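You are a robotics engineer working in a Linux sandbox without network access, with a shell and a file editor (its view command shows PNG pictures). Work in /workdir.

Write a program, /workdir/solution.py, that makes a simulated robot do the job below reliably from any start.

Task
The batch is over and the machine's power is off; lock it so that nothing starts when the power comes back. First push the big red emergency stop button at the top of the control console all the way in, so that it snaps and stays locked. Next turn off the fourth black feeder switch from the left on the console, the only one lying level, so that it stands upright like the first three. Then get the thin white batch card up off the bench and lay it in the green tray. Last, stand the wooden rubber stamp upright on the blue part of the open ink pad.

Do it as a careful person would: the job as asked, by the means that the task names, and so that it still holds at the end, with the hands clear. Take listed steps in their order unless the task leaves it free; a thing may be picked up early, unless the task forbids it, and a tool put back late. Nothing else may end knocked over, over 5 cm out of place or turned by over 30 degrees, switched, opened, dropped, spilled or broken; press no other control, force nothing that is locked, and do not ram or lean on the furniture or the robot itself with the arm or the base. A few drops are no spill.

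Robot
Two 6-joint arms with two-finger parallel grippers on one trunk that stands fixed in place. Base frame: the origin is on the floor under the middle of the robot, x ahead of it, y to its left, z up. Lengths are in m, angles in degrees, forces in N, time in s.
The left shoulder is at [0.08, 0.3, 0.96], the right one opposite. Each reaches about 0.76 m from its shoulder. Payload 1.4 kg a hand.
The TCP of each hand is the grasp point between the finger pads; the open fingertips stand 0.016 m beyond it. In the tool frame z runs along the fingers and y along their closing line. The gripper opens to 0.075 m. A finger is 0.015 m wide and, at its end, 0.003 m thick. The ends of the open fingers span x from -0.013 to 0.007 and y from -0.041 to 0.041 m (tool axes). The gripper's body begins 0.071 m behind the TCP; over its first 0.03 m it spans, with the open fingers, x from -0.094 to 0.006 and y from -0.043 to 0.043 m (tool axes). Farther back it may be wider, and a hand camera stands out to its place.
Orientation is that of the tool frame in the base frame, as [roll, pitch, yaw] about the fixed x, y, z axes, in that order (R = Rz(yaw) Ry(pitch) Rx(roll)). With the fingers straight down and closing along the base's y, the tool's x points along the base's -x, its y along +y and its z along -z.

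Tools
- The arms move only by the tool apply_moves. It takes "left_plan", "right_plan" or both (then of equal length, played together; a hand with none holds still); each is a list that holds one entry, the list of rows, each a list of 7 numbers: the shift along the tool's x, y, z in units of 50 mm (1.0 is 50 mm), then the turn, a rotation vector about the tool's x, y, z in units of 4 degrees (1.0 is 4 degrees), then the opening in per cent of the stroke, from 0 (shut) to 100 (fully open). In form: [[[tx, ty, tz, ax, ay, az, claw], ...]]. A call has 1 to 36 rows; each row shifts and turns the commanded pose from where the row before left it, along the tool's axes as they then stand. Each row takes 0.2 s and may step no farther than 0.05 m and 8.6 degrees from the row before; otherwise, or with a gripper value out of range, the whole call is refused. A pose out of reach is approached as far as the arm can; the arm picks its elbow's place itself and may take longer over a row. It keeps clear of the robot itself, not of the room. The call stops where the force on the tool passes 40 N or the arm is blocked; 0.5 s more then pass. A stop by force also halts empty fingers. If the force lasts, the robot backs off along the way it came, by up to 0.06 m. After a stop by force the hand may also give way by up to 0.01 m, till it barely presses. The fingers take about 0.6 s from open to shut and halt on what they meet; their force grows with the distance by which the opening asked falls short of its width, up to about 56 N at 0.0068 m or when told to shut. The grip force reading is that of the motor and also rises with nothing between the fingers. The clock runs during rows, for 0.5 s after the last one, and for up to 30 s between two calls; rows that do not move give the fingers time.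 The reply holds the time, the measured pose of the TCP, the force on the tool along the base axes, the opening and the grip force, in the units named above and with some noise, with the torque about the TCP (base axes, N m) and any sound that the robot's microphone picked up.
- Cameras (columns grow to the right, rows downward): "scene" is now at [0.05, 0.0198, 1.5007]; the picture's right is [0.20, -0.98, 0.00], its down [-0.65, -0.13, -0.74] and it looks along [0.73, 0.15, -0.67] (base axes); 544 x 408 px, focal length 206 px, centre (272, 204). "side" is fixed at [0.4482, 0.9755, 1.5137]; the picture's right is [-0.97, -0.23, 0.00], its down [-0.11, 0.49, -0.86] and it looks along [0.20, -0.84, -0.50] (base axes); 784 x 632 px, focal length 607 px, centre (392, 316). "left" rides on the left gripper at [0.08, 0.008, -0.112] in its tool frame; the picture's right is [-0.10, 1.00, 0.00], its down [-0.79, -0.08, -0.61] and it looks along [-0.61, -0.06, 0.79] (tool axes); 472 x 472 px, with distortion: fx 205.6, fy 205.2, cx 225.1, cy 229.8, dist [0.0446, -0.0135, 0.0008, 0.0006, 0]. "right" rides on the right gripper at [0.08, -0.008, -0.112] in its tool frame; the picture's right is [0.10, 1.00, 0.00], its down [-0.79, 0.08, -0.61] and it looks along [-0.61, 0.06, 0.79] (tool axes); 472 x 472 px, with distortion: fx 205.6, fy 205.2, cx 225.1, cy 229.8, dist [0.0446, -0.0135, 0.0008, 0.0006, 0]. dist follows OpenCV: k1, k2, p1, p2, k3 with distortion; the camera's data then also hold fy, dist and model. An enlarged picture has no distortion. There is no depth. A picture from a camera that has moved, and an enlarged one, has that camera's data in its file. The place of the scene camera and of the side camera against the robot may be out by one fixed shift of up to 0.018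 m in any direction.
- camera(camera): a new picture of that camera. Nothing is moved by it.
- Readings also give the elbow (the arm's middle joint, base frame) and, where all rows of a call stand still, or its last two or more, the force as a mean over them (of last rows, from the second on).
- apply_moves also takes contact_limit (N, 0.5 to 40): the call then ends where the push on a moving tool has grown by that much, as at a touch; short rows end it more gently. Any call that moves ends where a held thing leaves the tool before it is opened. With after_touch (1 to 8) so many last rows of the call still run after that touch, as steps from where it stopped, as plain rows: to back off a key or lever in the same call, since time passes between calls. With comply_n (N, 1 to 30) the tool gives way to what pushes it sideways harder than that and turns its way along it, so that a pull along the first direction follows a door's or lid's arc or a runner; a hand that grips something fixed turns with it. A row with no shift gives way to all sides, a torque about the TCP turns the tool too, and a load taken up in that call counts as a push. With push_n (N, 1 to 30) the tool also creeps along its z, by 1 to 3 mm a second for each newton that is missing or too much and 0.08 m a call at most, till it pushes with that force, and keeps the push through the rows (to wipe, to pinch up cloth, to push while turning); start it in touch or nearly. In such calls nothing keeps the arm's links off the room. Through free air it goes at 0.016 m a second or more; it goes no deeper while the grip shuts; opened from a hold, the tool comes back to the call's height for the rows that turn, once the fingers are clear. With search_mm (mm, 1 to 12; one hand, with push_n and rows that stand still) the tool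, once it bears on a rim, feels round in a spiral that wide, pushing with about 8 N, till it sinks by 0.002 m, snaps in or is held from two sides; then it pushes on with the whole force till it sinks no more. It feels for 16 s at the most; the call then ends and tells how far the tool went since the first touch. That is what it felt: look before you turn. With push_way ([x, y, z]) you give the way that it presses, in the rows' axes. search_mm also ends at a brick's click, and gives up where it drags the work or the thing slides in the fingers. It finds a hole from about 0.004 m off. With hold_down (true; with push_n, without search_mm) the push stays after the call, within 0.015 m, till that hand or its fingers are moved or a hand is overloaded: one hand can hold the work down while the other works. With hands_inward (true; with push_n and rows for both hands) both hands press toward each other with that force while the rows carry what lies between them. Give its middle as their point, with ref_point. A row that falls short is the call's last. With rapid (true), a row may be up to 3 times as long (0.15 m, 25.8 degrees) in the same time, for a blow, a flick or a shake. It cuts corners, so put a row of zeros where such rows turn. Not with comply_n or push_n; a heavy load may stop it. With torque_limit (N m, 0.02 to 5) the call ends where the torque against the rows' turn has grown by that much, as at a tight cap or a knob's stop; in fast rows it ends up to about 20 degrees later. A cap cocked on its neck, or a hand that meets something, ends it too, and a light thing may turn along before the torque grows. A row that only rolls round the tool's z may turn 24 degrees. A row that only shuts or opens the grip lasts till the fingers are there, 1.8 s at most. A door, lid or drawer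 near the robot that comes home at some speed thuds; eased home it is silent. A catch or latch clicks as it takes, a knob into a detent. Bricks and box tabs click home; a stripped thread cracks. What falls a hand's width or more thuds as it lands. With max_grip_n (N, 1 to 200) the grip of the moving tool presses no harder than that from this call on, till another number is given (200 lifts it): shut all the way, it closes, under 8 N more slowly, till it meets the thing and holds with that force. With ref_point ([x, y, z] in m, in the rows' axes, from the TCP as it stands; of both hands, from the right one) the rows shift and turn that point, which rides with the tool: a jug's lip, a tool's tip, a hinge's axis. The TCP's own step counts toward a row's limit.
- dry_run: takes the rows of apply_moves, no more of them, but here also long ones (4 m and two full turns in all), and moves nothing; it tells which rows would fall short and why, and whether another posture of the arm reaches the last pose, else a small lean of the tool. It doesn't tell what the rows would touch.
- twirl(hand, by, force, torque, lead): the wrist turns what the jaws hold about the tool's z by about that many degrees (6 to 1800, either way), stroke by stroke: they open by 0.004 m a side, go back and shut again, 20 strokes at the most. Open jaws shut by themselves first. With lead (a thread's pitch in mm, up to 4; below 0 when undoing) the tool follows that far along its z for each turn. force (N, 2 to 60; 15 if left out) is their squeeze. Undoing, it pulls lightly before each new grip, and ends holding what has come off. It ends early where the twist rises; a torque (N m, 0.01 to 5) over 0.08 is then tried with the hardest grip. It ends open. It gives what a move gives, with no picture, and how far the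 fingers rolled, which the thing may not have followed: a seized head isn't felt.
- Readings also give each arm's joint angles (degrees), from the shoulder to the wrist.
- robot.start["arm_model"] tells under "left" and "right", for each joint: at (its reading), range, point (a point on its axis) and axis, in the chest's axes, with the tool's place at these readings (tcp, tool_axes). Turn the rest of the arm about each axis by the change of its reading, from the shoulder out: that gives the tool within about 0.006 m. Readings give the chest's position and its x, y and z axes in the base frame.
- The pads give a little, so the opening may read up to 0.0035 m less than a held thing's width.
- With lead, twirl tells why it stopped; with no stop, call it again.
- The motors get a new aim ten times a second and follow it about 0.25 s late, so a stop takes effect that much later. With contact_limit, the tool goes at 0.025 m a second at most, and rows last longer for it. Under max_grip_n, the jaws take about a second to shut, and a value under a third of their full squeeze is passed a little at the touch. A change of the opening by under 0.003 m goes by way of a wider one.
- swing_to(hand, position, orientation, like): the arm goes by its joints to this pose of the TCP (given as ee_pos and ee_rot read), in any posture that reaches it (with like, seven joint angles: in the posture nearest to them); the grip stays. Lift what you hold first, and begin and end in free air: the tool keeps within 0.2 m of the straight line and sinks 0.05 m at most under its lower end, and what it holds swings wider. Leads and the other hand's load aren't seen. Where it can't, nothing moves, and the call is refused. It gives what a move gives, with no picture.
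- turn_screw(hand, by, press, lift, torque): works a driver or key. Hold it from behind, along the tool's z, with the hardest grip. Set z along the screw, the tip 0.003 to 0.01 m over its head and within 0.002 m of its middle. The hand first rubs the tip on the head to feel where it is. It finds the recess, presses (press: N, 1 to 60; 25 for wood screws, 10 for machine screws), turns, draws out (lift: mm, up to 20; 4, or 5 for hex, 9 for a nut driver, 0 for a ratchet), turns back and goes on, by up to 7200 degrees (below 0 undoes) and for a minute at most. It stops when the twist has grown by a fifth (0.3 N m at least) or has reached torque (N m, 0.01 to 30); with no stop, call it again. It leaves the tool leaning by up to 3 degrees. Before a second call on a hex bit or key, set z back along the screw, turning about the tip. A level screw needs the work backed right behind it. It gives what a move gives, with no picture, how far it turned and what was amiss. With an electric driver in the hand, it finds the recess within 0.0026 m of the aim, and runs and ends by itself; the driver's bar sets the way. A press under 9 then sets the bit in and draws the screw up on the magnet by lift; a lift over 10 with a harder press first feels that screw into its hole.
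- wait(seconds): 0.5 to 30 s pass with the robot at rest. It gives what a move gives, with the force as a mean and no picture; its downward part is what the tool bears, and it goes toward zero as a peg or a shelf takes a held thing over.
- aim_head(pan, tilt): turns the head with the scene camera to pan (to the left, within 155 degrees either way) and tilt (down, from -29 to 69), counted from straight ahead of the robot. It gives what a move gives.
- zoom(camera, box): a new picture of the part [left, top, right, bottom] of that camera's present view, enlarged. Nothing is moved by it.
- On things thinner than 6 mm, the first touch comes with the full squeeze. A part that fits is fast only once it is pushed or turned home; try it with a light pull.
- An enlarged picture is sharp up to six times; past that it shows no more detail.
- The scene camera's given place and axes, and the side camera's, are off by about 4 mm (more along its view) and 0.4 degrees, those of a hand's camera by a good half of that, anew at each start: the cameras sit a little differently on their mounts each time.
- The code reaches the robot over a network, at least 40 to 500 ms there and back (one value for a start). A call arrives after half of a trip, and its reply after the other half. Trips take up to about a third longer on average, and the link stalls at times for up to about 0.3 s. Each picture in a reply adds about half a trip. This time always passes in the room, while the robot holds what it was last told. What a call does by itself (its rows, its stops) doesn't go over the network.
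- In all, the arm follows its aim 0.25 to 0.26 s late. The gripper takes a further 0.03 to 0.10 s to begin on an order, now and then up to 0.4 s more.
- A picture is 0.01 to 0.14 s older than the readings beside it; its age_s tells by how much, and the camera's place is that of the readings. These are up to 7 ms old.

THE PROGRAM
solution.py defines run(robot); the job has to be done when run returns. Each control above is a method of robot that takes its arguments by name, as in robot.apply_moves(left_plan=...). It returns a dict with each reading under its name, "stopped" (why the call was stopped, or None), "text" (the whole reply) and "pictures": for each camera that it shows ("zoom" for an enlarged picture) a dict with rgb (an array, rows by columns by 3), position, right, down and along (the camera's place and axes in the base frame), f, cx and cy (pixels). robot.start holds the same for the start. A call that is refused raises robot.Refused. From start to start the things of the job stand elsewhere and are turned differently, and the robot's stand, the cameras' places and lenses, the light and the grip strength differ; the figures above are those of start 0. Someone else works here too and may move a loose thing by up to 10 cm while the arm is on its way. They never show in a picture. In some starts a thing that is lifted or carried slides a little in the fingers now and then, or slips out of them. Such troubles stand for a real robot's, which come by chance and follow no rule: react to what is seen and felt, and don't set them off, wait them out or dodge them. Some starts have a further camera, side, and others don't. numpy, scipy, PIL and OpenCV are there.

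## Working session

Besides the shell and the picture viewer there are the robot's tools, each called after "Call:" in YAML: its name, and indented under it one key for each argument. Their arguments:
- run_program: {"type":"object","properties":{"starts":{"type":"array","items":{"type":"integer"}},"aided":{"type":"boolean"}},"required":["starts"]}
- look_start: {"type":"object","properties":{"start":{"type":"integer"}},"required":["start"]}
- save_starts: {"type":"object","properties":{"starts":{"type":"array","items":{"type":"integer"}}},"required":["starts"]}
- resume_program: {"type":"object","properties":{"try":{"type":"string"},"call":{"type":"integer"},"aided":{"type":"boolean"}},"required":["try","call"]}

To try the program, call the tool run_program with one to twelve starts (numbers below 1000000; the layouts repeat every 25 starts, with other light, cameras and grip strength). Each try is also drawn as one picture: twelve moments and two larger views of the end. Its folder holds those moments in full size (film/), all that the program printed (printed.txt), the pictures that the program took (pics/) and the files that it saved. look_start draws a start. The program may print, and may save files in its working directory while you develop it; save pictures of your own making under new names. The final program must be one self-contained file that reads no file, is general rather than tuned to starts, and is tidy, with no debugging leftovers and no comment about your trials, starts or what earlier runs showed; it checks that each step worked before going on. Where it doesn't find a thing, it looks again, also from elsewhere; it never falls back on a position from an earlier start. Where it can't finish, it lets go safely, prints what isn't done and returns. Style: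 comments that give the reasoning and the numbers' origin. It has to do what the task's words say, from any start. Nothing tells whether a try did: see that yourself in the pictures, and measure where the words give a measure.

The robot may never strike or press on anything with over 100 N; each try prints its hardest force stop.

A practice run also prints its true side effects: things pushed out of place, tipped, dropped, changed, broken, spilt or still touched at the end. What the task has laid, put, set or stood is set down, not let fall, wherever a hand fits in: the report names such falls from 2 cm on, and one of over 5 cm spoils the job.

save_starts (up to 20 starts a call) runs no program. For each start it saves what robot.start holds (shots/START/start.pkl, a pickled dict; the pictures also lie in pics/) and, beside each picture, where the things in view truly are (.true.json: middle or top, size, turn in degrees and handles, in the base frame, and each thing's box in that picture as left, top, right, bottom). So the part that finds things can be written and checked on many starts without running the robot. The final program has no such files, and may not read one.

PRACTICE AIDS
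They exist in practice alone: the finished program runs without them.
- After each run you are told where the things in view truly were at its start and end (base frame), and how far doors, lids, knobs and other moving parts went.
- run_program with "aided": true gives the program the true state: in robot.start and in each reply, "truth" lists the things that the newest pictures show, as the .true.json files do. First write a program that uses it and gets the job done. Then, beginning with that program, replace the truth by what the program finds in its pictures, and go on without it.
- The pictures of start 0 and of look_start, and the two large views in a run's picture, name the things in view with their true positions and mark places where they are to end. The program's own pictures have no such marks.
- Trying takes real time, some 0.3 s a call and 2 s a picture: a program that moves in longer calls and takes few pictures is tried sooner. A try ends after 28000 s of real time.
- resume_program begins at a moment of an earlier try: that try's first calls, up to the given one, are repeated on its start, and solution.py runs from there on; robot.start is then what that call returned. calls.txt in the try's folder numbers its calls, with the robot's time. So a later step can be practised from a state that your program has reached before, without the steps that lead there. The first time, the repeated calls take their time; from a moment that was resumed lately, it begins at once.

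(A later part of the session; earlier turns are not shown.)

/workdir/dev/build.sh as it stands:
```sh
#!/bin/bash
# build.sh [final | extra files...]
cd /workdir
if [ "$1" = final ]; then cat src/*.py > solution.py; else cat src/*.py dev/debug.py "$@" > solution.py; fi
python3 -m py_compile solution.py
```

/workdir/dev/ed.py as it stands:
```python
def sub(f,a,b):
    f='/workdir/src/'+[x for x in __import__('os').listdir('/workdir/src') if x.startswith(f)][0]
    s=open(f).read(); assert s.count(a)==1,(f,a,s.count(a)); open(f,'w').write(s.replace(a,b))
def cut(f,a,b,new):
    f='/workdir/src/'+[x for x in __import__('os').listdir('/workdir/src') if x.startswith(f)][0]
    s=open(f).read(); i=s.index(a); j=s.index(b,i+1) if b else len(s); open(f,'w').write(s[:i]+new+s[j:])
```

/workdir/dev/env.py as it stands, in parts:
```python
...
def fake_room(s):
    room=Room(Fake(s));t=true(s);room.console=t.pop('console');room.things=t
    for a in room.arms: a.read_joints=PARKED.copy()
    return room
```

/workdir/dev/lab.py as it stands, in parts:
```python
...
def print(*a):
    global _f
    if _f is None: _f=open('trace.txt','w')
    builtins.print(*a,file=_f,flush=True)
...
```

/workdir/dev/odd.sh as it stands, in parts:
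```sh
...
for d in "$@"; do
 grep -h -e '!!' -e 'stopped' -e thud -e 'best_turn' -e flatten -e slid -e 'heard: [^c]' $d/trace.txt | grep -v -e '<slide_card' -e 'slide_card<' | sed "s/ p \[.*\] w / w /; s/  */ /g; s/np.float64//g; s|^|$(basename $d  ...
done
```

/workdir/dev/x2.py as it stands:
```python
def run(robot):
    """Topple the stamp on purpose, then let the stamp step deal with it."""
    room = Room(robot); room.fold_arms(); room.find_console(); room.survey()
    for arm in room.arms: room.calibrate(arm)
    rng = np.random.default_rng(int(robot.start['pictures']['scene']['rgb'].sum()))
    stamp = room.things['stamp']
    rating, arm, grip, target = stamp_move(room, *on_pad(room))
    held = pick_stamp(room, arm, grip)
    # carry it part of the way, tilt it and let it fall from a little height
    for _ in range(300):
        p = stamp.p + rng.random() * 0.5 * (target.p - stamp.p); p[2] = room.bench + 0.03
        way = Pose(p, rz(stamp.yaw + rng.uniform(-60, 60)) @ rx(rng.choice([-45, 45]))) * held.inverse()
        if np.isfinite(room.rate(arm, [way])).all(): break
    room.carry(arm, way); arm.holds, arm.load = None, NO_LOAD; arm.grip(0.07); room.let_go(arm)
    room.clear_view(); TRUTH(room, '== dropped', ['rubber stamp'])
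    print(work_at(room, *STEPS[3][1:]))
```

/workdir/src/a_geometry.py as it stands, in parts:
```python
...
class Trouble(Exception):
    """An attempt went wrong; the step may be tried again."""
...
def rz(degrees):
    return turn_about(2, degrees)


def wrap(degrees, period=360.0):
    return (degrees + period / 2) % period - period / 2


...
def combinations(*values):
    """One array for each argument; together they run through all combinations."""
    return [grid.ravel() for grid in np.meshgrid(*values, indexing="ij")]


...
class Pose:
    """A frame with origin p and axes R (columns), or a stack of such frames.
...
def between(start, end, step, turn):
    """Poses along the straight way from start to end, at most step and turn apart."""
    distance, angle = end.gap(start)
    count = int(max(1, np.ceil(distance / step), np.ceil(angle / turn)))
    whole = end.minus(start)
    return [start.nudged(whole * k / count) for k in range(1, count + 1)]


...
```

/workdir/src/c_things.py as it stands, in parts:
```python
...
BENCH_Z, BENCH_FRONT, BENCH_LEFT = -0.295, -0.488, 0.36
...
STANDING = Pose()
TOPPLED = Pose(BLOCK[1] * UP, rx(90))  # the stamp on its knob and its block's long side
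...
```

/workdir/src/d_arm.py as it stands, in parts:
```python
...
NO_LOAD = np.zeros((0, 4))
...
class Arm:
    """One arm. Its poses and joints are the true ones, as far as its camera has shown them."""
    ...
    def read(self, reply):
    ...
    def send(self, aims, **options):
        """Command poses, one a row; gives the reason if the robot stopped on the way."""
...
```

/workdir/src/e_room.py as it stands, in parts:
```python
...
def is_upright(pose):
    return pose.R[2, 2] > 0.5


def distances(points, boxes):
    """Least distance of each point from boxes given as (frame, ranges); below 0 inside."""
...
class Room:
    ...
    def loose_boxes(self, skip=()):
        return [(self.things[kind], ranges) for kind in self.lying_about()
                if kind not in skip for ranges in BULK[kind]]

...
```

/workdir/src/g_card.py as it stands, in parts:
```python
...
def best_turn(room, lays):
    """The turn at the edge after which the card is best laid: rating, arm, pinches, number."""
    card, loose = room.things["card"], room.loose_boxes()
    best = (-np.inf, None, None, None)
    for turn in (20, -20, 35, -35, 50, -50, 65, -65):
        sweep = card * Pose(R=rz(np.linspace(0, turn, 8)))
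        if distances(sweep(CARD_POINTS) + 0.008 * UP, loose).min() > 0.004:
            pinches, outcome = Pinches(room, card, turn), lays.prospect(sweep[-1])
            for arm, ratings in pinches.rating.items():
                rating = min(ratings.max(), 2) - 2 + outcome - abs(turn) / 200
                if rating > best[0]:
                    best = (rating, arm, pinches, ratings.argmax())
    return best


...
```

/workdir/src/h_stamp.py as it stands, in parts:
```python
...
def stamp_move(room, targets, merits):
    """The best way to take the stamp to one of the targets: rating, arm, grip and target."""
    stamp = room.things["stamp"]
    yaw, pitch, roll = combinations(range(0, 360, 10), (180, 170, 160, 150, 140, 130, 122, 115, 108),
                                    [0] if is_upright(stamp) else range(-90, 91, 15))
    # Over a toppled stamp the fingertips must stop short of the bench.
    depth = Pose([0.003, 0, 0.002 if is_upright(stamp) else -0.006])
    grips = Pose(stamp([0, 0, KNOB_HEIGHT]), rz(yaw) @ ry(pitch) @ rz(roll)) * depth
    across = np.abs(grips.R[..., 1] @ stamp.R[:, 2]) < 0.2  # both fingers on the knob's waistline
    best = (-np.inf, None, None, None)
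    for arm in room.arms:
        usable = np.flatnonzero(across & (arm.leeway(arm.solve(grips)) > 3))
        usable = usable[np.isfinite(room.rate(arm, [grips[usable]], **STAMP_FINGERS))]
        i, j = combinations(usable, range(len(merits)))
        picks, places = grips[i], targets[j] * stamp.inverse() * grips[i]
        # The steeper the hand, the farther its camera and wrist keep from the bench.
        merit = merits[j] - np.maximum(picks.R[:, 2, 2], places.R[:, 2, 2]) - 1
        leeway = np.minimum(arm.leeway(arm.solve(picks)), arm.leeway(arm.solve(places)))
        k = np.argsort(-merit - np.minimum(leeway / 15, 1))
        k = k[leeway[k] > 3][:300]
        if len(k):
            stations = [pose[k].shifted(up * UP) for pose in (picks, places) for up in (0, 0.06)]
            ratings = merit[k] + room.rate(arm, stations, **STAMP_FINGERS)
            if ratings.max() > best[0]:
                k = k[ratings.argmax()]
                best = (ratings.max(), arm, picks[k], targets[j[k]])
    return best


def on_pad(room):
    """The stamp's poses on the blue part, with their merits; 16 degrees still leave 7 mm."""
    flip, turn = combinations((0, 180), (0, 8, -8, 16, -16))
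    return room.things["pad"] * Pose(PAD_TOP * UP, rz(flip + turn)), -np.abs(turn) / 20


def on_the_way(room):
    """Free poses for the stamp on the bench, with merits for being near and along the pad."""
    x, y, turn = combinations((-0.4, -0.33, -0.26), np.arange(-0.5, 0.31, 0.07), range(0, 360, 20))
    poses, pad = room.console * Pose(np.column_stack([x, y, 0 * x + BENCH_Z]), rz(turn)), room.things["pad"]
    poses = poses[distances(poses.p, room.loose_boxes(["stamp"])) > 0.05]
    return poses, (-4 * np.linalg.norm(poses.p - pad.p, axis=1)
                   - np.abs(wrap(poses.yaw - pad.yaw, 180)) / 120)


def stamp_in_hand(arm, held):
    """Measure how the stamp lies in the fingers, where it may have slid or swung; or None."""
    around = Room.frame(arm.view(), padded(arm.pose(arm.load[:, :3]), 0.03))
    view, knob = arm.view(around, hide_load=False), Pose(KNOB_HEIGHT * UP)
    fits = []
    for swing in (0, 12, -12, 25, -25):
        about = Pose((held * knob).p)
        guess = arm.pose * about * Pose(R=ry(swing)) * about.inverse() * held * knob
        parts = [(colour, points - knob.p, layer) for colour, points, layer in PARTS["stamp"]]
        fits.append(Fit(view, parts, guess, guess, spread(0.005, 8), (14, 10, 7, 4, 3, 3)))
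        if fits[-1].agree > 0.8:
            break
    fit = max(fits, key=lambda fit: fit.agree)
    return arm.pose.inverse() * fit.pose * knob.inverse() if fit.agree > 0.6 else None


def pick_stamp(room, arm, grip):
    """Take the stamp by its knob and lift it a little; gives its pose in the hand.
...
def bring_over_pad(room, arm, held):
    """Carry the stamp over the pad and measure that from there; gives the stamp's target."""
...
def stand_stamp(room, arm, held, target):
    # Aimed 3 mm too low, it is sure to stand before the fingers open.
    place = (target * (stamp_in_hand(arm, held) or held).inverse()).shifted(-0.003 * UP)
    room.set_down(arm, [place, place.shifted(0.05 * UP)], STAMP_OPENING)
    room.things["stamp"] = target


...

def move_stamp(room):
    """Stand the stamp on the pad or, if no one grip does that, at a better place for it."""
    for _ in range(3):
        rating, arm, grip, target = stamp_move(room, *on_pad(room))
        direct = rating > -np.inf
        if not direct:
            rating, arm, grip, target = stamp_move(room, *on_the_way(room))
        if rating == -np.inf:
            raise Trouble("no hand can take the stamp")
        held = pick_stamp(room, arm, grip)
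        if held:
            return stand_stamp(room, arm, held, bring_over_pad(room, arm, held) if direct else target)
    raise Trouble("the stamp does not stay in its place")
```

```bash
cd /workdir && cat > /tmp/e10.py <<'E'
exec(open('/workdir/dev/ed.py').read())
cut('h','def on_the_way','def stamp_in_hand','''def on_the_way(room, rest):
    """Free poses for the stamp on the bench, with merits for being better placed there."""
    x, y, turn = combinations((-0.4, -0.33, -0.26), np.arange(-0.5, 0.31, 0.07), range(0, 360, 20))
    poses = room.console * Pose(np.column_stack([x, y, 0 * x + BENCH_Z]), rz(turn)) * rest
    poses = poses[distances(poses([0, 0, 0.03]), room.loose_boxes(["stamp"])) > 0.06]
    pad = room.things["pad"]
    merits = -4 * np.linalg.norm(poses.p - pad.p, axis=1)
    if rest is TOPPLED:  # it can only be set upright when its knob points toward the robot
        return poses, merits - 2 * poses.R[:, 0, 2]
    return poses, merits - np.abs(wrap(poses.yaw - pad.yaw, 180)) / 120


''')
cut('h','def move_stamp',None,'''def move_stamp(room):
    """Stand the stamp on the pad or, if no one grip does that, put it in a better place."""
    for _ in range(3):
        direct = stamp_move(room, *on_pad(room))
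        move = (direct or stamp_move(room, *on_the_way(room, STANDING))
                or stamp_move(room, *on_the_way(room, TOPPLED)))
        if move is None:
            raise Trouble("no hand can take the stamp")
        arm, grip, target = move
        held = pick_stamp(room, arm, grip)
        if held:
            target = bring_over_pad(room, arm, held) if direct else target
            return stand_stamp(room, arm, held, target)
    raise Trouble("the stamp does not stay in its place")


''')
sub('h','one of the targets: rating, arm, grip and target."""','one of the targets: arm, grip and target; or None."""')
sub('h','    best = (-np.inf, None, None, None)\n','    best, move = -np.inf, None\n')
sub('h','''            if ratings.max() > best[0]:
                k = k[ratings.argmax()]
                best = (ratings.max(), arm, picks[k], targets[j[k]])
    return best
''','''            if ratings.max() > best:
                k = k[ratings.argmax()]
                best, move = ratings.max(), (arm, picks[k], targets[j[k]])
    return move
''')
E
python3 /tmp/e10.py; sed -i "s/    w('stamp_move'.*/    w('stamp_move', lambda r, *a: (r and (r[0].name, r[1].R[:, 2].round(2), r[2].p, round(r[2].yaw), is_upright(r[2])), len(a[2])))/" dev/debug.py
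sed -i 's/rating, arm, grip, target = stamp_move/arm, grip, target = stamp_move/' dev/x2.py
cat > dev/p3.py <<'E'
exec(open('dev/env.py').read())
import time
def chain(room):
    out=''
    for _ in range(5):
        if stamp_move(room,*on_pad(room)): return out+'D'
        m=stamp_move(room,*on_the_way(room,STANDING)) or stamp_move(room,*on_the_way(room,TOPPLED))
        if not m: return out+'-'
        out+='i' if is_upright(m[2]) else 't';room.things['stamp']=m[2]
    return out+'!'
for s in [int(a) for a in sys.argv[1:]]:
    room=fake_room(s);t0=time.time();st=room.things['stamp'];out=[]
    for yaw in range(0,360,30):
        room.things['stamp']=Pose(st.p,rz(yaw))*TOPPLED;out.append(chain(room))
    print(s,*out,'%.1fs'%((time.time()-t0)/12))
E
python3 dev/p3.py 0 1 2 3 5 8 9 11 20 14 17
```

```text
0 - tiD tiD tiD tiD - iD iD iD iD iD iD 0.3s
1 tD tD tD tD tD tD D D D D D tD 0.2s
2 D tD tD tD tD tD iD D D D D D 0.1s
3 - - - - - - - D D D D iD 0.0s
5 - - - tD tD tD - D D D D - 0.1s
8 - - - - - - - - D D - - 0.0s
9 - - - - - - - - iD iD iD - 0.1s
11 ttiD tiD tiD tiD tiD tiD iD iD iD iD iD iD 0.4s
20 iD tD tD tD tD tD D D D D D iD 0.2s
14 - - tiD tiD tiD tiD - iD D D D D 0.2s
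17 - - - - - - - - iD D - - 0.0s
```

```bash
cd /workdir && cat > dev/x3.py <<'E'
_dropped = set(); _oldfollow = Arm.follow
def _follow(self, path, free=True, **o):
    import sys
    if self.holds and self.holds not in _dropped and sys._getframe(1).f_code.co_name == 'carry':
        _dropped.add(self.holds)
        rng = np.random.default_rng(int(self.robot.start['pictures']['scene']['rgb'].sum()) + len(_dropped))
        part = rng.random(); _oldfollow(self, path[:max(1, int(part * len(path)))], free, **o)
        lost, self.holds, self.load = self.holds, None, NO_LOAD
        self.grip(0.04 if lost == 'card' else 0.07)
        if lost == 'card': self.send(between(self.aim, self.aim * Pose([0, 0, -0.03]), 0.03, 5))
        self.grip(0)
        raise Trouble('dropped %s at %.2f' % (lost, part))
    return _oldfollow(self, path, free, **o)
Arm.follow = _follow
STEPS = STEPS[2:]
E
dev/build.sh dev/x3.py
```

```text
(no output)
```

Call:
run_program:
  starts: [50,51,52,53,55,61]
  aided: true

```text
start 50: the program ran to its end; ended at 305 s after 254 calls; force stops 0; side effects: none; picture: runs/026_start50/film.png
truly, at the start (base frame, m): emergency stop middle [0.788, 0.32, 1.175], slid to 0.0 (shut 0.0, open 0.008); end cap feeder switch middle [0.807, 0.417, 1.015], turned to 90.0 degrees (shut 0.0, open 90.0); index card middle [0.438, 0.402, 0.88], turned -113.0 degrees; passed tray middle [0.617, 0.009, 0.9], turned 137.0 degrees; rubber stamp middle [0.504, 0.218, 0.919], turned 67.0 degrees; ink pad top [0.628, 0.415, 0.894], turned 9.0 degrees; tools drawer middle [0.581, 0.32, 0.766], slid to 0.0 (shut 0.0, open 0.4); ink pad middle [0.622, 0.451, 0.888], turned 9.0 degrees; keys drawer middle [0.581, 0.32, 0.651], slid to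 0.0 (shut 0.0, open 0.4); kitchen scale middle [0.7, -0.36, 0.889], turned -90.0 degrees
truly, at the end (base frame, m): emergency stop middle [0.788, 0.32, 1.175], slid to 0.0 (shut 0.0, open 0.008); end cap feeder switch middle [0.807, 0.417, 1.015], turned to 90.0 degrees (shut 0.0, open 90.0); index card middle [0.339, 0.325, 0.88], turned -114.0 degrees; passed tray middle [0.617, 0.009, 0.9], turned 137.0 degrees; rubber stamp middle [0.504, 0.218, 0.919], turned 67.0 degrees; ink pad top [0.628, 0.415, 0.894], turned 9.0 degrees
truly, parts that move: emergency stop slides from 0 (shut) to 8 (open) mm: 0 at the start, 0 to 0 on the way, 0 at the end; end cap feeder switch turns from 0 (shut) to 90 (open) degrees: 90 at the start, 90 to 90 on the way, 90 at the end; tools drawer slides from 0 (shut) to 400 (open) mm: 0 at the start, 0 to 0 on the way, 0 at the end; keys drawer slides from 0 (shut) to 400 (open) mm: 0 at the start, 0 to 0 on the way, 0 at the end; index button slides from 0 (shut) to 4 (open) mm: -0 at the start, -0 to -0 on the way, -0 at the end; slides button slides from 0 (shut) to 4 (open) mm: -0 at the start, -0 to -0 on the way, -0 at the end; feed rate knob turns from -120 (shut) to 120 (open) degrees: 0 at the start, 0 to 0 on the way, 0 at the end; valve body feeder switch turns from 0 (shut) to 90 (open) degrees: 0 at the start, 0 to 0 on the way, 0 at the end
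Looking again: the left hand does not find the card where it was
Looking again: the left hand does not find the card where it was
Looking again: the left hand does not find the card where it was
Looking again: the left hand does not find the card where it was
Looking again: the left hand does not find the card where it was
Looking again: the left hand does not find the card where it was
Looking again: the left hand does not find the card where it was
Looking again: the left hand does not find the card where it was
Looking again: the left hand does not find the card where it was
Looking again: the left hand does not find the card where it was
Looking again: the left hand does not find the card where it was
Looking again: the left hand does not find the card where it was
Looking again: the left hand does not find the card where it was
Not done: lay the card in the tray; stand the stamp on the ink pad

start 51: the program ran to its end; ended at 645 s after 392 calls; force stops 0; side effects: passed tray was pushed out of place; picture: runs/026_start51/film.png
truly, at the start (base frame, m): emergency stop middle [0.738, 0.22, 1.175], slid to 0.0 (shut 0.0, open 0.008); end cap feeder switch middle [0.757, 0.317, 1.015], turned to 90.0 degrees (shut 0.0, open 90.0); index card middle [0.349, 0.188, 0.88], turned 121.0 degrees; passed tray middle [0.545, 0.098, 0.9], turned -5.0 degrees; rubber stamp middle [0.476, 0.25, 0.919], turned 121.0 degrees; ink pad top [0.569, 0.435, 0.894], turned -174.0 degrees; kitchen scale tare button middle [0.564, -0.515, 0.899], slid to -0.0 (shut 0.0, open 0.002); ink pad middle [0.573, 0.399, 0.888], turned -174.0 degrees; kitchen scale middle [0.65, -0.46, 0.889], turned -90.0 degrees
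truly, at the end (base frame, m): emergency stop middle [0.738, 0.22, 1.175], slid to 0.0 (shut 0.0, open 0.008); end cap feeder switch middle [0.757, 0.317, 1.015], turned to 90.0 degrees (shut 0.0, open 90.0); index card middle [0.55, 0.103, 0.909], turned 168.0 degrees; passed tray middle [0.604, 0.094, 0.9], turned -4.0 degrees; rubber stamp middle [0.476, 0.25, 0.919], turned 121.0 degrees; ink pad top [0.569, 0.435, 0.894], turned -174.0 degrees
truly, parts that move: emergency stop slides from 0 (shut) to 8 (open) mm: 0 at the start, 0 to 0 on the way, 0 at the end; end cap feeder switch turns from 0 (shut) to 90 (open) degrees: 90 at the start, 90 to 90 on the way, 90 at the end; kitchen scale tare button slides from 0 (shut) to 2 (open) mm: -0 at the start, -0 to -0 on the way, -0 at the end; index button slides from 0 (shut) to 4 (open) mm: -0 at the start, -0 to -0 on the way, -0 at the end; valve body feeder switch turns from 0 (shut) to 90 (open) degrees: 0 at the start, 0 to 0 on the way, 0 at the end; stop button slides from 0 (shut) to 4 (open) mm: -0 at the start, -0 to -0 on the way, -0 at the end; slides button slides from 0 (shut) to 4 (open) mm: -0 at the start, -0 to -0 on the way, -0 at the end; feed rate knob turns from -120 (shut) to 120 (open) degrees: 0 at the start, 0 to 0 on the way, 0 at the end
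Looking again: dropped card at 0.71
Not done: lay the card in the tray; stand the stamp on the ink pad

start 52: the program ran to its end; ended at 352 s after 233 calls; force stops 0; side effects: none; picture: runs/026_start52/film.png
truly, at the start (base frame, m): emergency stop middle [0.788, -0.23, 1.175], slid to 0.0 (shut 0.0, open 0.008); end cap feeder switch middle [0.807, -0.133, 1.015], turned to 90.0 degrees (shut 0.0, open 90.0); index card middle [0.471, -0.237, 0.88], turned -180.0 degrees; passed tray middle [0.454, -0.412, 0.9], turned -22.0 degrees; rubber stamp middle [0.461, -0.164, 0.919], turned -122.0 degrees; ink pad top [0.415, 0.065, 0.894], turned -158.0 degrees; ink pad middle [0.429, 0.031, 0.888], turned -158.0 degrees; tools drawer middle [0.581, -0.23, 0.766], slid to 0.0 (shut 0.0, open 0.4); keys drawer middle [0.581, -0.23, 0.651], slid to 0.0 (shut 0.0, open 0.4)
truly, at the end (base frame, m): emergency stop middle [0.788, -0.23, 1.175], slid to 0.0 (shut 0.0, open 0.008); end cap feeder switch middle [0.807, -0.133, 1.015], turned to 90.0 degrees (shut 0.0, open 90.0); index card middle [0.462, -0.399, 0.883], turned 158.0 degrees; passed tray middle [0.454, -0.412, 0.9], turned -22.0 degrees; rubber stamp middle [0.41, 0.068, 0.933], turned -157.0 degrees; ink pad top [0.415, 0.065, 0.894], turned -158.0 degrees
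truly, parts that move: emergency stop slides from 0 (shut) to 8 (open) mm: 0 at the start, 0 to 0 on the way, 0 at the end; end cap feeder switch turns from 0 (shut) to 90 (open) degrees: 90 at the start, 90 to 90 on the way, 90 at the end; tools drawer slides from 0 (shut) to 400 (open) mm: 0 at the start, 0 to 0 on the way, 0 at the end; keys drawer slides from 0 (shut) to 400 (open) mm: 0 at the start, 0 to 0 on the way, 0 at the end; reset button slides from 0 (shut) to 4 (open) mm: -0 at the start, -0 to -0 on the way, -0 at the end; spare housing feeder switch turns from 0 (shut) to 90 (open) degrees: 0 at the start, 0 to 0 on the way, 0 at the end; start button slides from 0 (shut) to 4 (open) mm: -0 at the start, -0 to -0 on the way, -0 at the end; main housing feeder switch turns from 0 (shut) to 90 (open) degrees: 0 at the start, 0 to 0 on the way, 0 at the end
Looking again: dropped card at 0.03
Looking again: the right hand did not get where it was sent
Looking again: dropped stamp at 0.33
All four steps are done.

start 53: the program ran to its end; ended at 236 s after 227 calls; force stops 0; side effects: none; picture: runs/026_start53/film.png
truly, at the start (base frame, m): emergency stop middle [0.791, 0.253, 1.175], slid to 0.0 (shut 0.0, open 0.008); end cap feeder switch middle [0.736, 0.335, 1.015], turned to 90.0 degrees (shut 0.0, open 90.0); index card middle [0.51, 0.071, 0.88], turned 59.0 degrees; passed tray middle [0.691, -0.117, 0.9], turned 15.0 degrees; rubber stamp middle [0.64, 0.078, 0.919], turned 34.0 degrees; ink pad top [0.398, 0.226, 0.894], turned -149.0 degrees; ink pad middle [0.416, 0.195, 0.888], turned -149.0 degrees; main switch middle [0.606, 0.465, 0.932], turned to 0.0 degrees (shut 0.0, open 90.0); spare housing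 feeder switch middle [0.596, 0.475, 1.015], turned to 0.0 degrees (shut 0.0, open 90.0); main housing feeder switch middle [0.642, 0.429, 1.015], turned to 0.0 degrees (shut 0.0, open 90.0); reset button middle [0.599, 0.479, 1.085], slid to -0.0 (shut 0.0, open 0.004); air shut-off valve middle [0.692, 0.381, 0.932], turned to 90.0 degrees (shut 0.0, open 90.0); start button middle [0.646, 0.432, 1.085], slid to -0.0 (shut 0.0, open 0.004); valve body feeder switch middle [0.689, 0.382, 1.015], turned to 0.0 degrees (shut 0.0, open 90.0); stop button middle [0.692, 0.385, 1.085], slid to -0.0 (shut 0.0, open 0.004)
truly, at the end (base frame, m): emergency stop middle [0.791, 0.253, 1.175], slid to 0.0 (shut 0.0, open 0.008); end cap feeder switch middle [0.736, 0.335, 1.015], turned to 90.0 degrees (shut 0.0, open 90.0); index card middle [0.633, -0.089, 0.921], turned 33.0 degrees; passed tray middle [0.691, -0.117, 0.9], turned 15.0 degrees; rubber stamp middle [0.64, 0.078, 0.919], turned 34.0 degrees; ink pad top [0.398, 0.226, 0.894], turned -149.0 degrees
truly, parts that move: emergency stop slides from 0 (shut) to 8 (open) mm: 0 at the start, 0 to 0 on the way, 0 at the end; end cap feeder switch turns from 0 (shut) to 90 (open) degrees: 90 at the start, 90 to 90 on the way, 90 at the end; main switch turns from 0 (shut) to 90 (open) degrees: 0 at the start, 0 to 0 on the way, 0 at the end; spare housing feeder switch turns from 0 (shut) to 90 (open) degrees: 0 at the start, 0 to 0 on the way, 0 at the end; main housing feeder switch turns from 0 (shut) to 90 (open) degrees: 0 at the start, 0 to 0 on the way, 0 at the end; reset button slides from 0 (shut) to 4 (open) mm: -0 at the start, -0 to -0 on the way, -0 at the end; air shut-off valve turns from 0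 (shut) to 90 (open) degrees: 90 at the start, 90 to 90 on the way, 90 at the end; start button slides from 0 (shut) to 4 (open) mm: -0 at the start, -0 to -0 on the way, -0 at the end
Looking again: the left hand does not find the card where it was
Looking again: dropped card at 0.77
Looking again: no clear way to the card
Looking again: no clear way to the card
Looking again: no clear way to the card
Looking again: no clear way to the card
Looking again: no clear way to the card
Looking again: no clear way to the card
Looking again: no clear way to the card
Looking again: no clear way to the card
Looking again: no clear way to the card
Looking again: no clear way to the card
Looking again: no clear way to the card
Not done: lay the card in the tray; stand the stamp on the ink pad

start 55: the program ran to its end; ended at 370 s after 242 calls; force stops 0; side effects: none; picture: runs/026_start55/film.png
truly, at the start (base frame, m): emergency stop middle [0.788, -0.23, 1.175], slid to 0.0 (shut 0.0, open 0.008); end cap feeder switch middle [0.807, -0.133, 1.015], turned to 90.0 degrees (shut 0.0, open 90.0); index card middle [0.519, -0.242, 0.88], turned 180.0 degrees; passed tray middle [0.522, -0.481, 0.9], turned -144.0 degrees; rubber stamp middle [0.525, -0.322, 0.919], turned -168.0 degrees; ink pad top [0.474, 0.039, 0.894], turned -167.0 degrees; ink pad middle [0.482, 0.004, 0.888], turned -167.0 degrees; tools drawer middle [0.581, -0.23, 0.766], slid to 0.0 (shut 0.0, open 0.4); keys drawer middle [0.581, -0.23, 0.651], slid to 0.0 (shut 0.0, open 0.4)
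truly, at the end (base frame, m): emergency stop middle [0.788, -0.23, 1.175], slid to 0.0 (shut 0.0, open 0.008); end cap feeder switch middle [0.807, -0.133, 1.015], turned to 90.0 degrees (shut 0.0, open 90.0); index card middle [0.53, -0.488, 0.883], turned -140.0 degrees; passed tray middle [0.522, -0.481, 0.9], turned -144.0 degrees; rubber stamp middle [0.469, 0.036, 0.933], turned -168.0 degrees; ink pad top [0.474, 0.039, 0.894], turned -167.0 degrees
truly, parts that move: emergency stop slides from 0 (shut) to 8 (open) mm: 0 at the start, 0 to 0 on the way, 0 at the end; end cap feeder switch turns from 0 (shut) to 90 (open) degrees: 90 at the start, 90 to 90 on the way, 90 at the end; tools drawer slides from 0 (shut) to 400 (open) mm: 0 at the start, 0 to 0 on the way, 0 at the end; keys drawer slides from 0 (shut) to 400 (open) mm: 0 at the start, 0 to 0 on the way, 0 at the end; reset button slides from 0 (shut) to 4 (open) mm: -0 at the start, -0 to -0 on the way, -0 at the end; spare housing feeder switch turns from 0 (shut) to 90 (open) degrees: 0 at the start, 0 to 0 on the way, 0 at the end; start button slides from 0 (shut) to 4 (open) mm: -0 at the start, -0 to -0 on the way, -0 at the end; main housing feeder switch turns from 0 (shut) to 90 (open) degrees: 0 at the start, 0 to 0 on the way, 0 at the end
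Looking again: dropped card at 0.09
Looking again: dropped stamp at 0.02
All four steps are done.

start 61: the program ran to its end; ended at 406 s after 247 calls; force stops 0; side effects: none; picture: runs/026_start61/film.png
truly, at the start (base frame, m): emergency stop middle [0.788, 0.22, 1.175], slid to 0.0 (shut 0.0, open 0.008); end cap feeder switch middle [0.807, 0.317, 1.015], turned to 90.0 degrees (shut 0.0, open 90.0); index card middle [0.395, 0.199, 0.88], turned -106.0 degrees; passed tray middle [0.571, -0.067, 0.9], turned -176.0 degrees; rubber stamp middle [0.501, 0.105, 0.919], turned -23.0 degrees; ink pad top [0.581, 0.404, 0.894], turned -48.0 degrees; ink pad middle [0.608, 0.428, 0.888], turned -48.0 degrees; tools drawer middle [0.581, 0.22, 0.766], slid to 0.0 (shut 0.0, open 0.4); kitchen scale tare button middle [0.614, -0.515, 0.899], slid to -0.0 (shut 0.0, open 0.002); keys drawer middle [0.581, 0.22, 0.651], slid to 0.0 (shut 0.0, open 0.4); kitchen scale middle [0.7, -0.46, 0.889], turned -90.0 degrees
truly, at the end (base frame, m): emergency stop middle [0.788, 0.22, 1.175], slid to 0.0 (shut 0.0, open 0.008); end cap feeder switch middle [0.807, 0.317, 1.015], turned to 90.0 degrees (shut 0.0, open 90.0); index card middle [0.575, -0.078, 0.883], turned -171.0 degrees; passed tray middle [0.571, -0.069, 0.9], turned -176.0 degrees; rubber stamp middle [0.577, 0.403, 0.933], turned -48.0 degrees; ink pad top [0.581, 0.404, 0.894], turned -48.0 degrees
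truly, parts that move: emergency stop slides from 0 (shut) to 8 (open) mm: 0 at the start, 0 to 0 on the way, 0 at the end; end cap feeder switch turns from 0 (shut) to 90 (open) degrees: 90 at the start, 90 to 90 on the way, 90 at the end; tools drawer slides from 0 (shut) to 400 (open) mm: 0 at the start, 0 to 0 on the way, 0 at the end; kitchen scale tare button slides from 0 (shut) to 2 (open) mm: -0 at the start, -0 to -0 on the way, -0 at the end; keys drawer slides from 0 (shut) to 400 (open) mm: 0 at the start, 0 to 0 on the way, 0 at the end; index button slides from 0 (shut) to 4 (open) mm: -0 at the start, -0 to -0 on the way, -0 at the end; stop button slides from 0 (shut) to 4 (open) mm: -0 at the start, -0 to -0 on the way, -0 at the end; valve body feeder switch turns from 0 (shut) to 90 (open) degrees: 0 at the start, 0 to 0 on the way, 0 at the end
Looking again: dropped card at 0.47
Looking again: the card has not followed the fingertip
Looking again: dropped stamp at 0.75
All four steps are done.
```

```bash
cd /workdir && grep -n -e '!!' -e 'sight card' -e 'note card' -e surprise -e '== ' -e 'fit.*pale' -e 'search card' runs/026_start50/trace.txt | sed 's/np.float64//; s/array//; s/  */ /g' | cut -c1-130 | sed -n 1,75p
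```

```text
6: search card f 231 score 0.66 [0.4504 0.4096 0.883 ] -114
7: search card f 1150 score 0.63 [0.4504 0.4096 0.883 ] -114
8: fit #1 pale agree 0.91 n 129
9: note card [0.45 0.409 0.883] -114 console frame [-0.3808 0.0811] -114 
32: search card f 231 score 0.66 [0.4504 0.4096 0.883 ] -114
33: search card f 1150 score 0.63 [0.4504 0.4096 0.883 ] -114
34: fit #7 pale agree 0.91 n 129
35: note card [0.45 0.409 0.883] -114 console frame [-0.3808 0.0811] -114 
50: search card f 205 score 0.47 [0.44 0.407 0.883] -114
51: search card f 375 score 0.43 [0.48 0.391 0.883] 66
52: fit #11 pale agree 0.41 n 73
53: search card f 205 score 0.47 [0.482 0.391 0.883] 66
54: search card f 454 score 0.42 [0.482 0.393 0.883] 66
55: fit #12 pale agree 0.49 n 95
56: search card f 205 score 0.31 [0.498 0.429 0.883] 66
57: search card f 491 score 0.42 [0.482 0.393 0.883] 66
58: fit #13 pale agree 0.58 n 104
59: sight card None True
60:!! Trouble the left hand does not find the card where it was
62: search card f 231 score 0.66 [0.4504 0.4096 0.883 ] -114
63: search card f 1150 score 0.63 [0.4504 0.4096 0.883 ] -114
64: fit #14 pale agree 0.91 n 129
65: note card [0.45 0.409 0.883] -114 console frame [-0.3808 0.0811] -114 
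80: search card f 205 score 0.50 [0.486 0.399 0.883] 66
81: search card f 469 score 0.49 [0.484 0.397 0.883] 66
82: fit #18 pale agree 0.50 n 94
83: search card f 205 score 0.48 [0.44 0.405 0.883] -114
84: search card f 343 score 0.49 [0.48 0.389 0.883] 66
85: fit #19 pale agree 0.43 n 71
86: search card f 205 score 0.27 [0.5 0.437 0.883] 72
87: search card f 498 score 0.49 [0.484 0.397 0.883] 66
88: fit #20 pale agree 0.55 n 100
89: sight card None True
90:!! Trouble the left hand does not find the card where it was
92: search card f 231 score 0.66 [0.4504 0.4096 0.883 ] -114
93: search card f 1150 score 0.63 [0.4504 0.4096 0.883 ] -114
94: fit #21 pale agree 0.91 n 129
95: note card [0.45 0.409 0.883] -114 console frame [-0.3808 0.0811] -114 
110: search card f 205 score 0.48 [0.486 0.397 0.883] 66
111: search card f 444 score 0.45 [0.486 0.395 0.883] 66
112: fit #25 pale agree 0.52 n 96
113: search card f 205 score 0.48 [0.44 0.403 0.883] -114
114: search card f 320 score 0.45 [0.48 0.387 0.883] 66
115: fit #26 pale agree 0.46 n 74
116: search card f 205 score 0.27 [0.5 0.435 0.883] 72
117: search card f 513 score 0.44 [0.486 0.395 0.883] 66
118: fit #27 pale agree 0.55 n 103
119: sight card None True
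120:!! Trouble the left hand does not find the card where it was
122: search card f 231 score 0.66 [0.4504 0.4096 0.883 ] -114
123: search card f 1150 score 0.63 [0.4504 0.4096 0.883 ] -114
124: fit #28 pale agree 0.91 n 129
125: note card [0.45 0.409 0.883] -114 console frame [-0.3808 0.0811] -114 
140: search card f 205 score 0.50 [0.438 0.407 0.883] -114
141: search card f 321 score 0.44 [0.478 0.391 0.883] 66
142: fit #32 pale agree 0.46 n 79
143: search card f 205 score 0.48 [0.48 0.391 0.883] 66
144: search card f 412 score 0.43 [0.48 0.393 0.883] 66
145: fit #33 pale agree 0.44 n 87
146: search card f 205 score 0.32 [0.496 0.429 0.883] 66
147: search card f 468 score 0.42 [0.48 0.393 0.883] 66
148: fit #34 pale agree 0.57 n 104
149: sight card None True
150:!! Trouble the left hand does not find the card where it was
152: search card f 231 score 0.66 [0.4504 0.4096 0.883 ] -114
153: search card f 1150 score 0.63 [0.4504 0.4096 0.883 ] -114
154: fit #35 pale agree 0.91 n 129
155: note card [0.45 0.409 0.883] -114 console frame [-0.3808 0.0811] -114 
170: search card f 205 score 0.47 [0.44 0.409 0.883] -114
171: search card f 359 score 0.44 [0.48 0.393 0.883] 66
172: fit #39 pale agree 0.48 n 80
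173: search card f 205 score 0.47 [0.486 0.403 0.883] 66
174: search card f 449 score 0.43 [0.482 0.395 0.883] 66
175: fit #40 pale agree 0.52 n 99
176: search card f 205 score 0.25 [0.482 0.279 0.883] -114
```

```bash
cd /workdir && ls && wc -l src/*.py && cat dev/build.sh && ls runs | tail -20
```

```text
__pycache__
dev
pics
runs
shots
solution.py
src
start0
tab.py
  143 src/a_geometry.py
  199 src/b_vision.py
  203 src/c_things.py
  310 src/d_arm.py
  487 src/e_room.py
  103 src/f_console.py
  325 src/g_card.py
  146 src/h_stamp.py
   42 src/z_run.py
 1958 total
#!/bin/bash
# build.sh [final | extra files...]
cd /workdir
if [ "$1" = final ]; then cat src/*.py > solution.py; else cat src/*.py dev/debug.py "$@" > solution.py; fi
python3 -m py_compile solution.py
022_start40
022_start41
022_start42
022_start43
022_start44
022_start45
022_start46
022_start47
023_start1
024_start1
025_start1
025_start11
025_start2
025_start5
026_start50
026_start51
026_start52
026_start53
026_start55
026_start61
```

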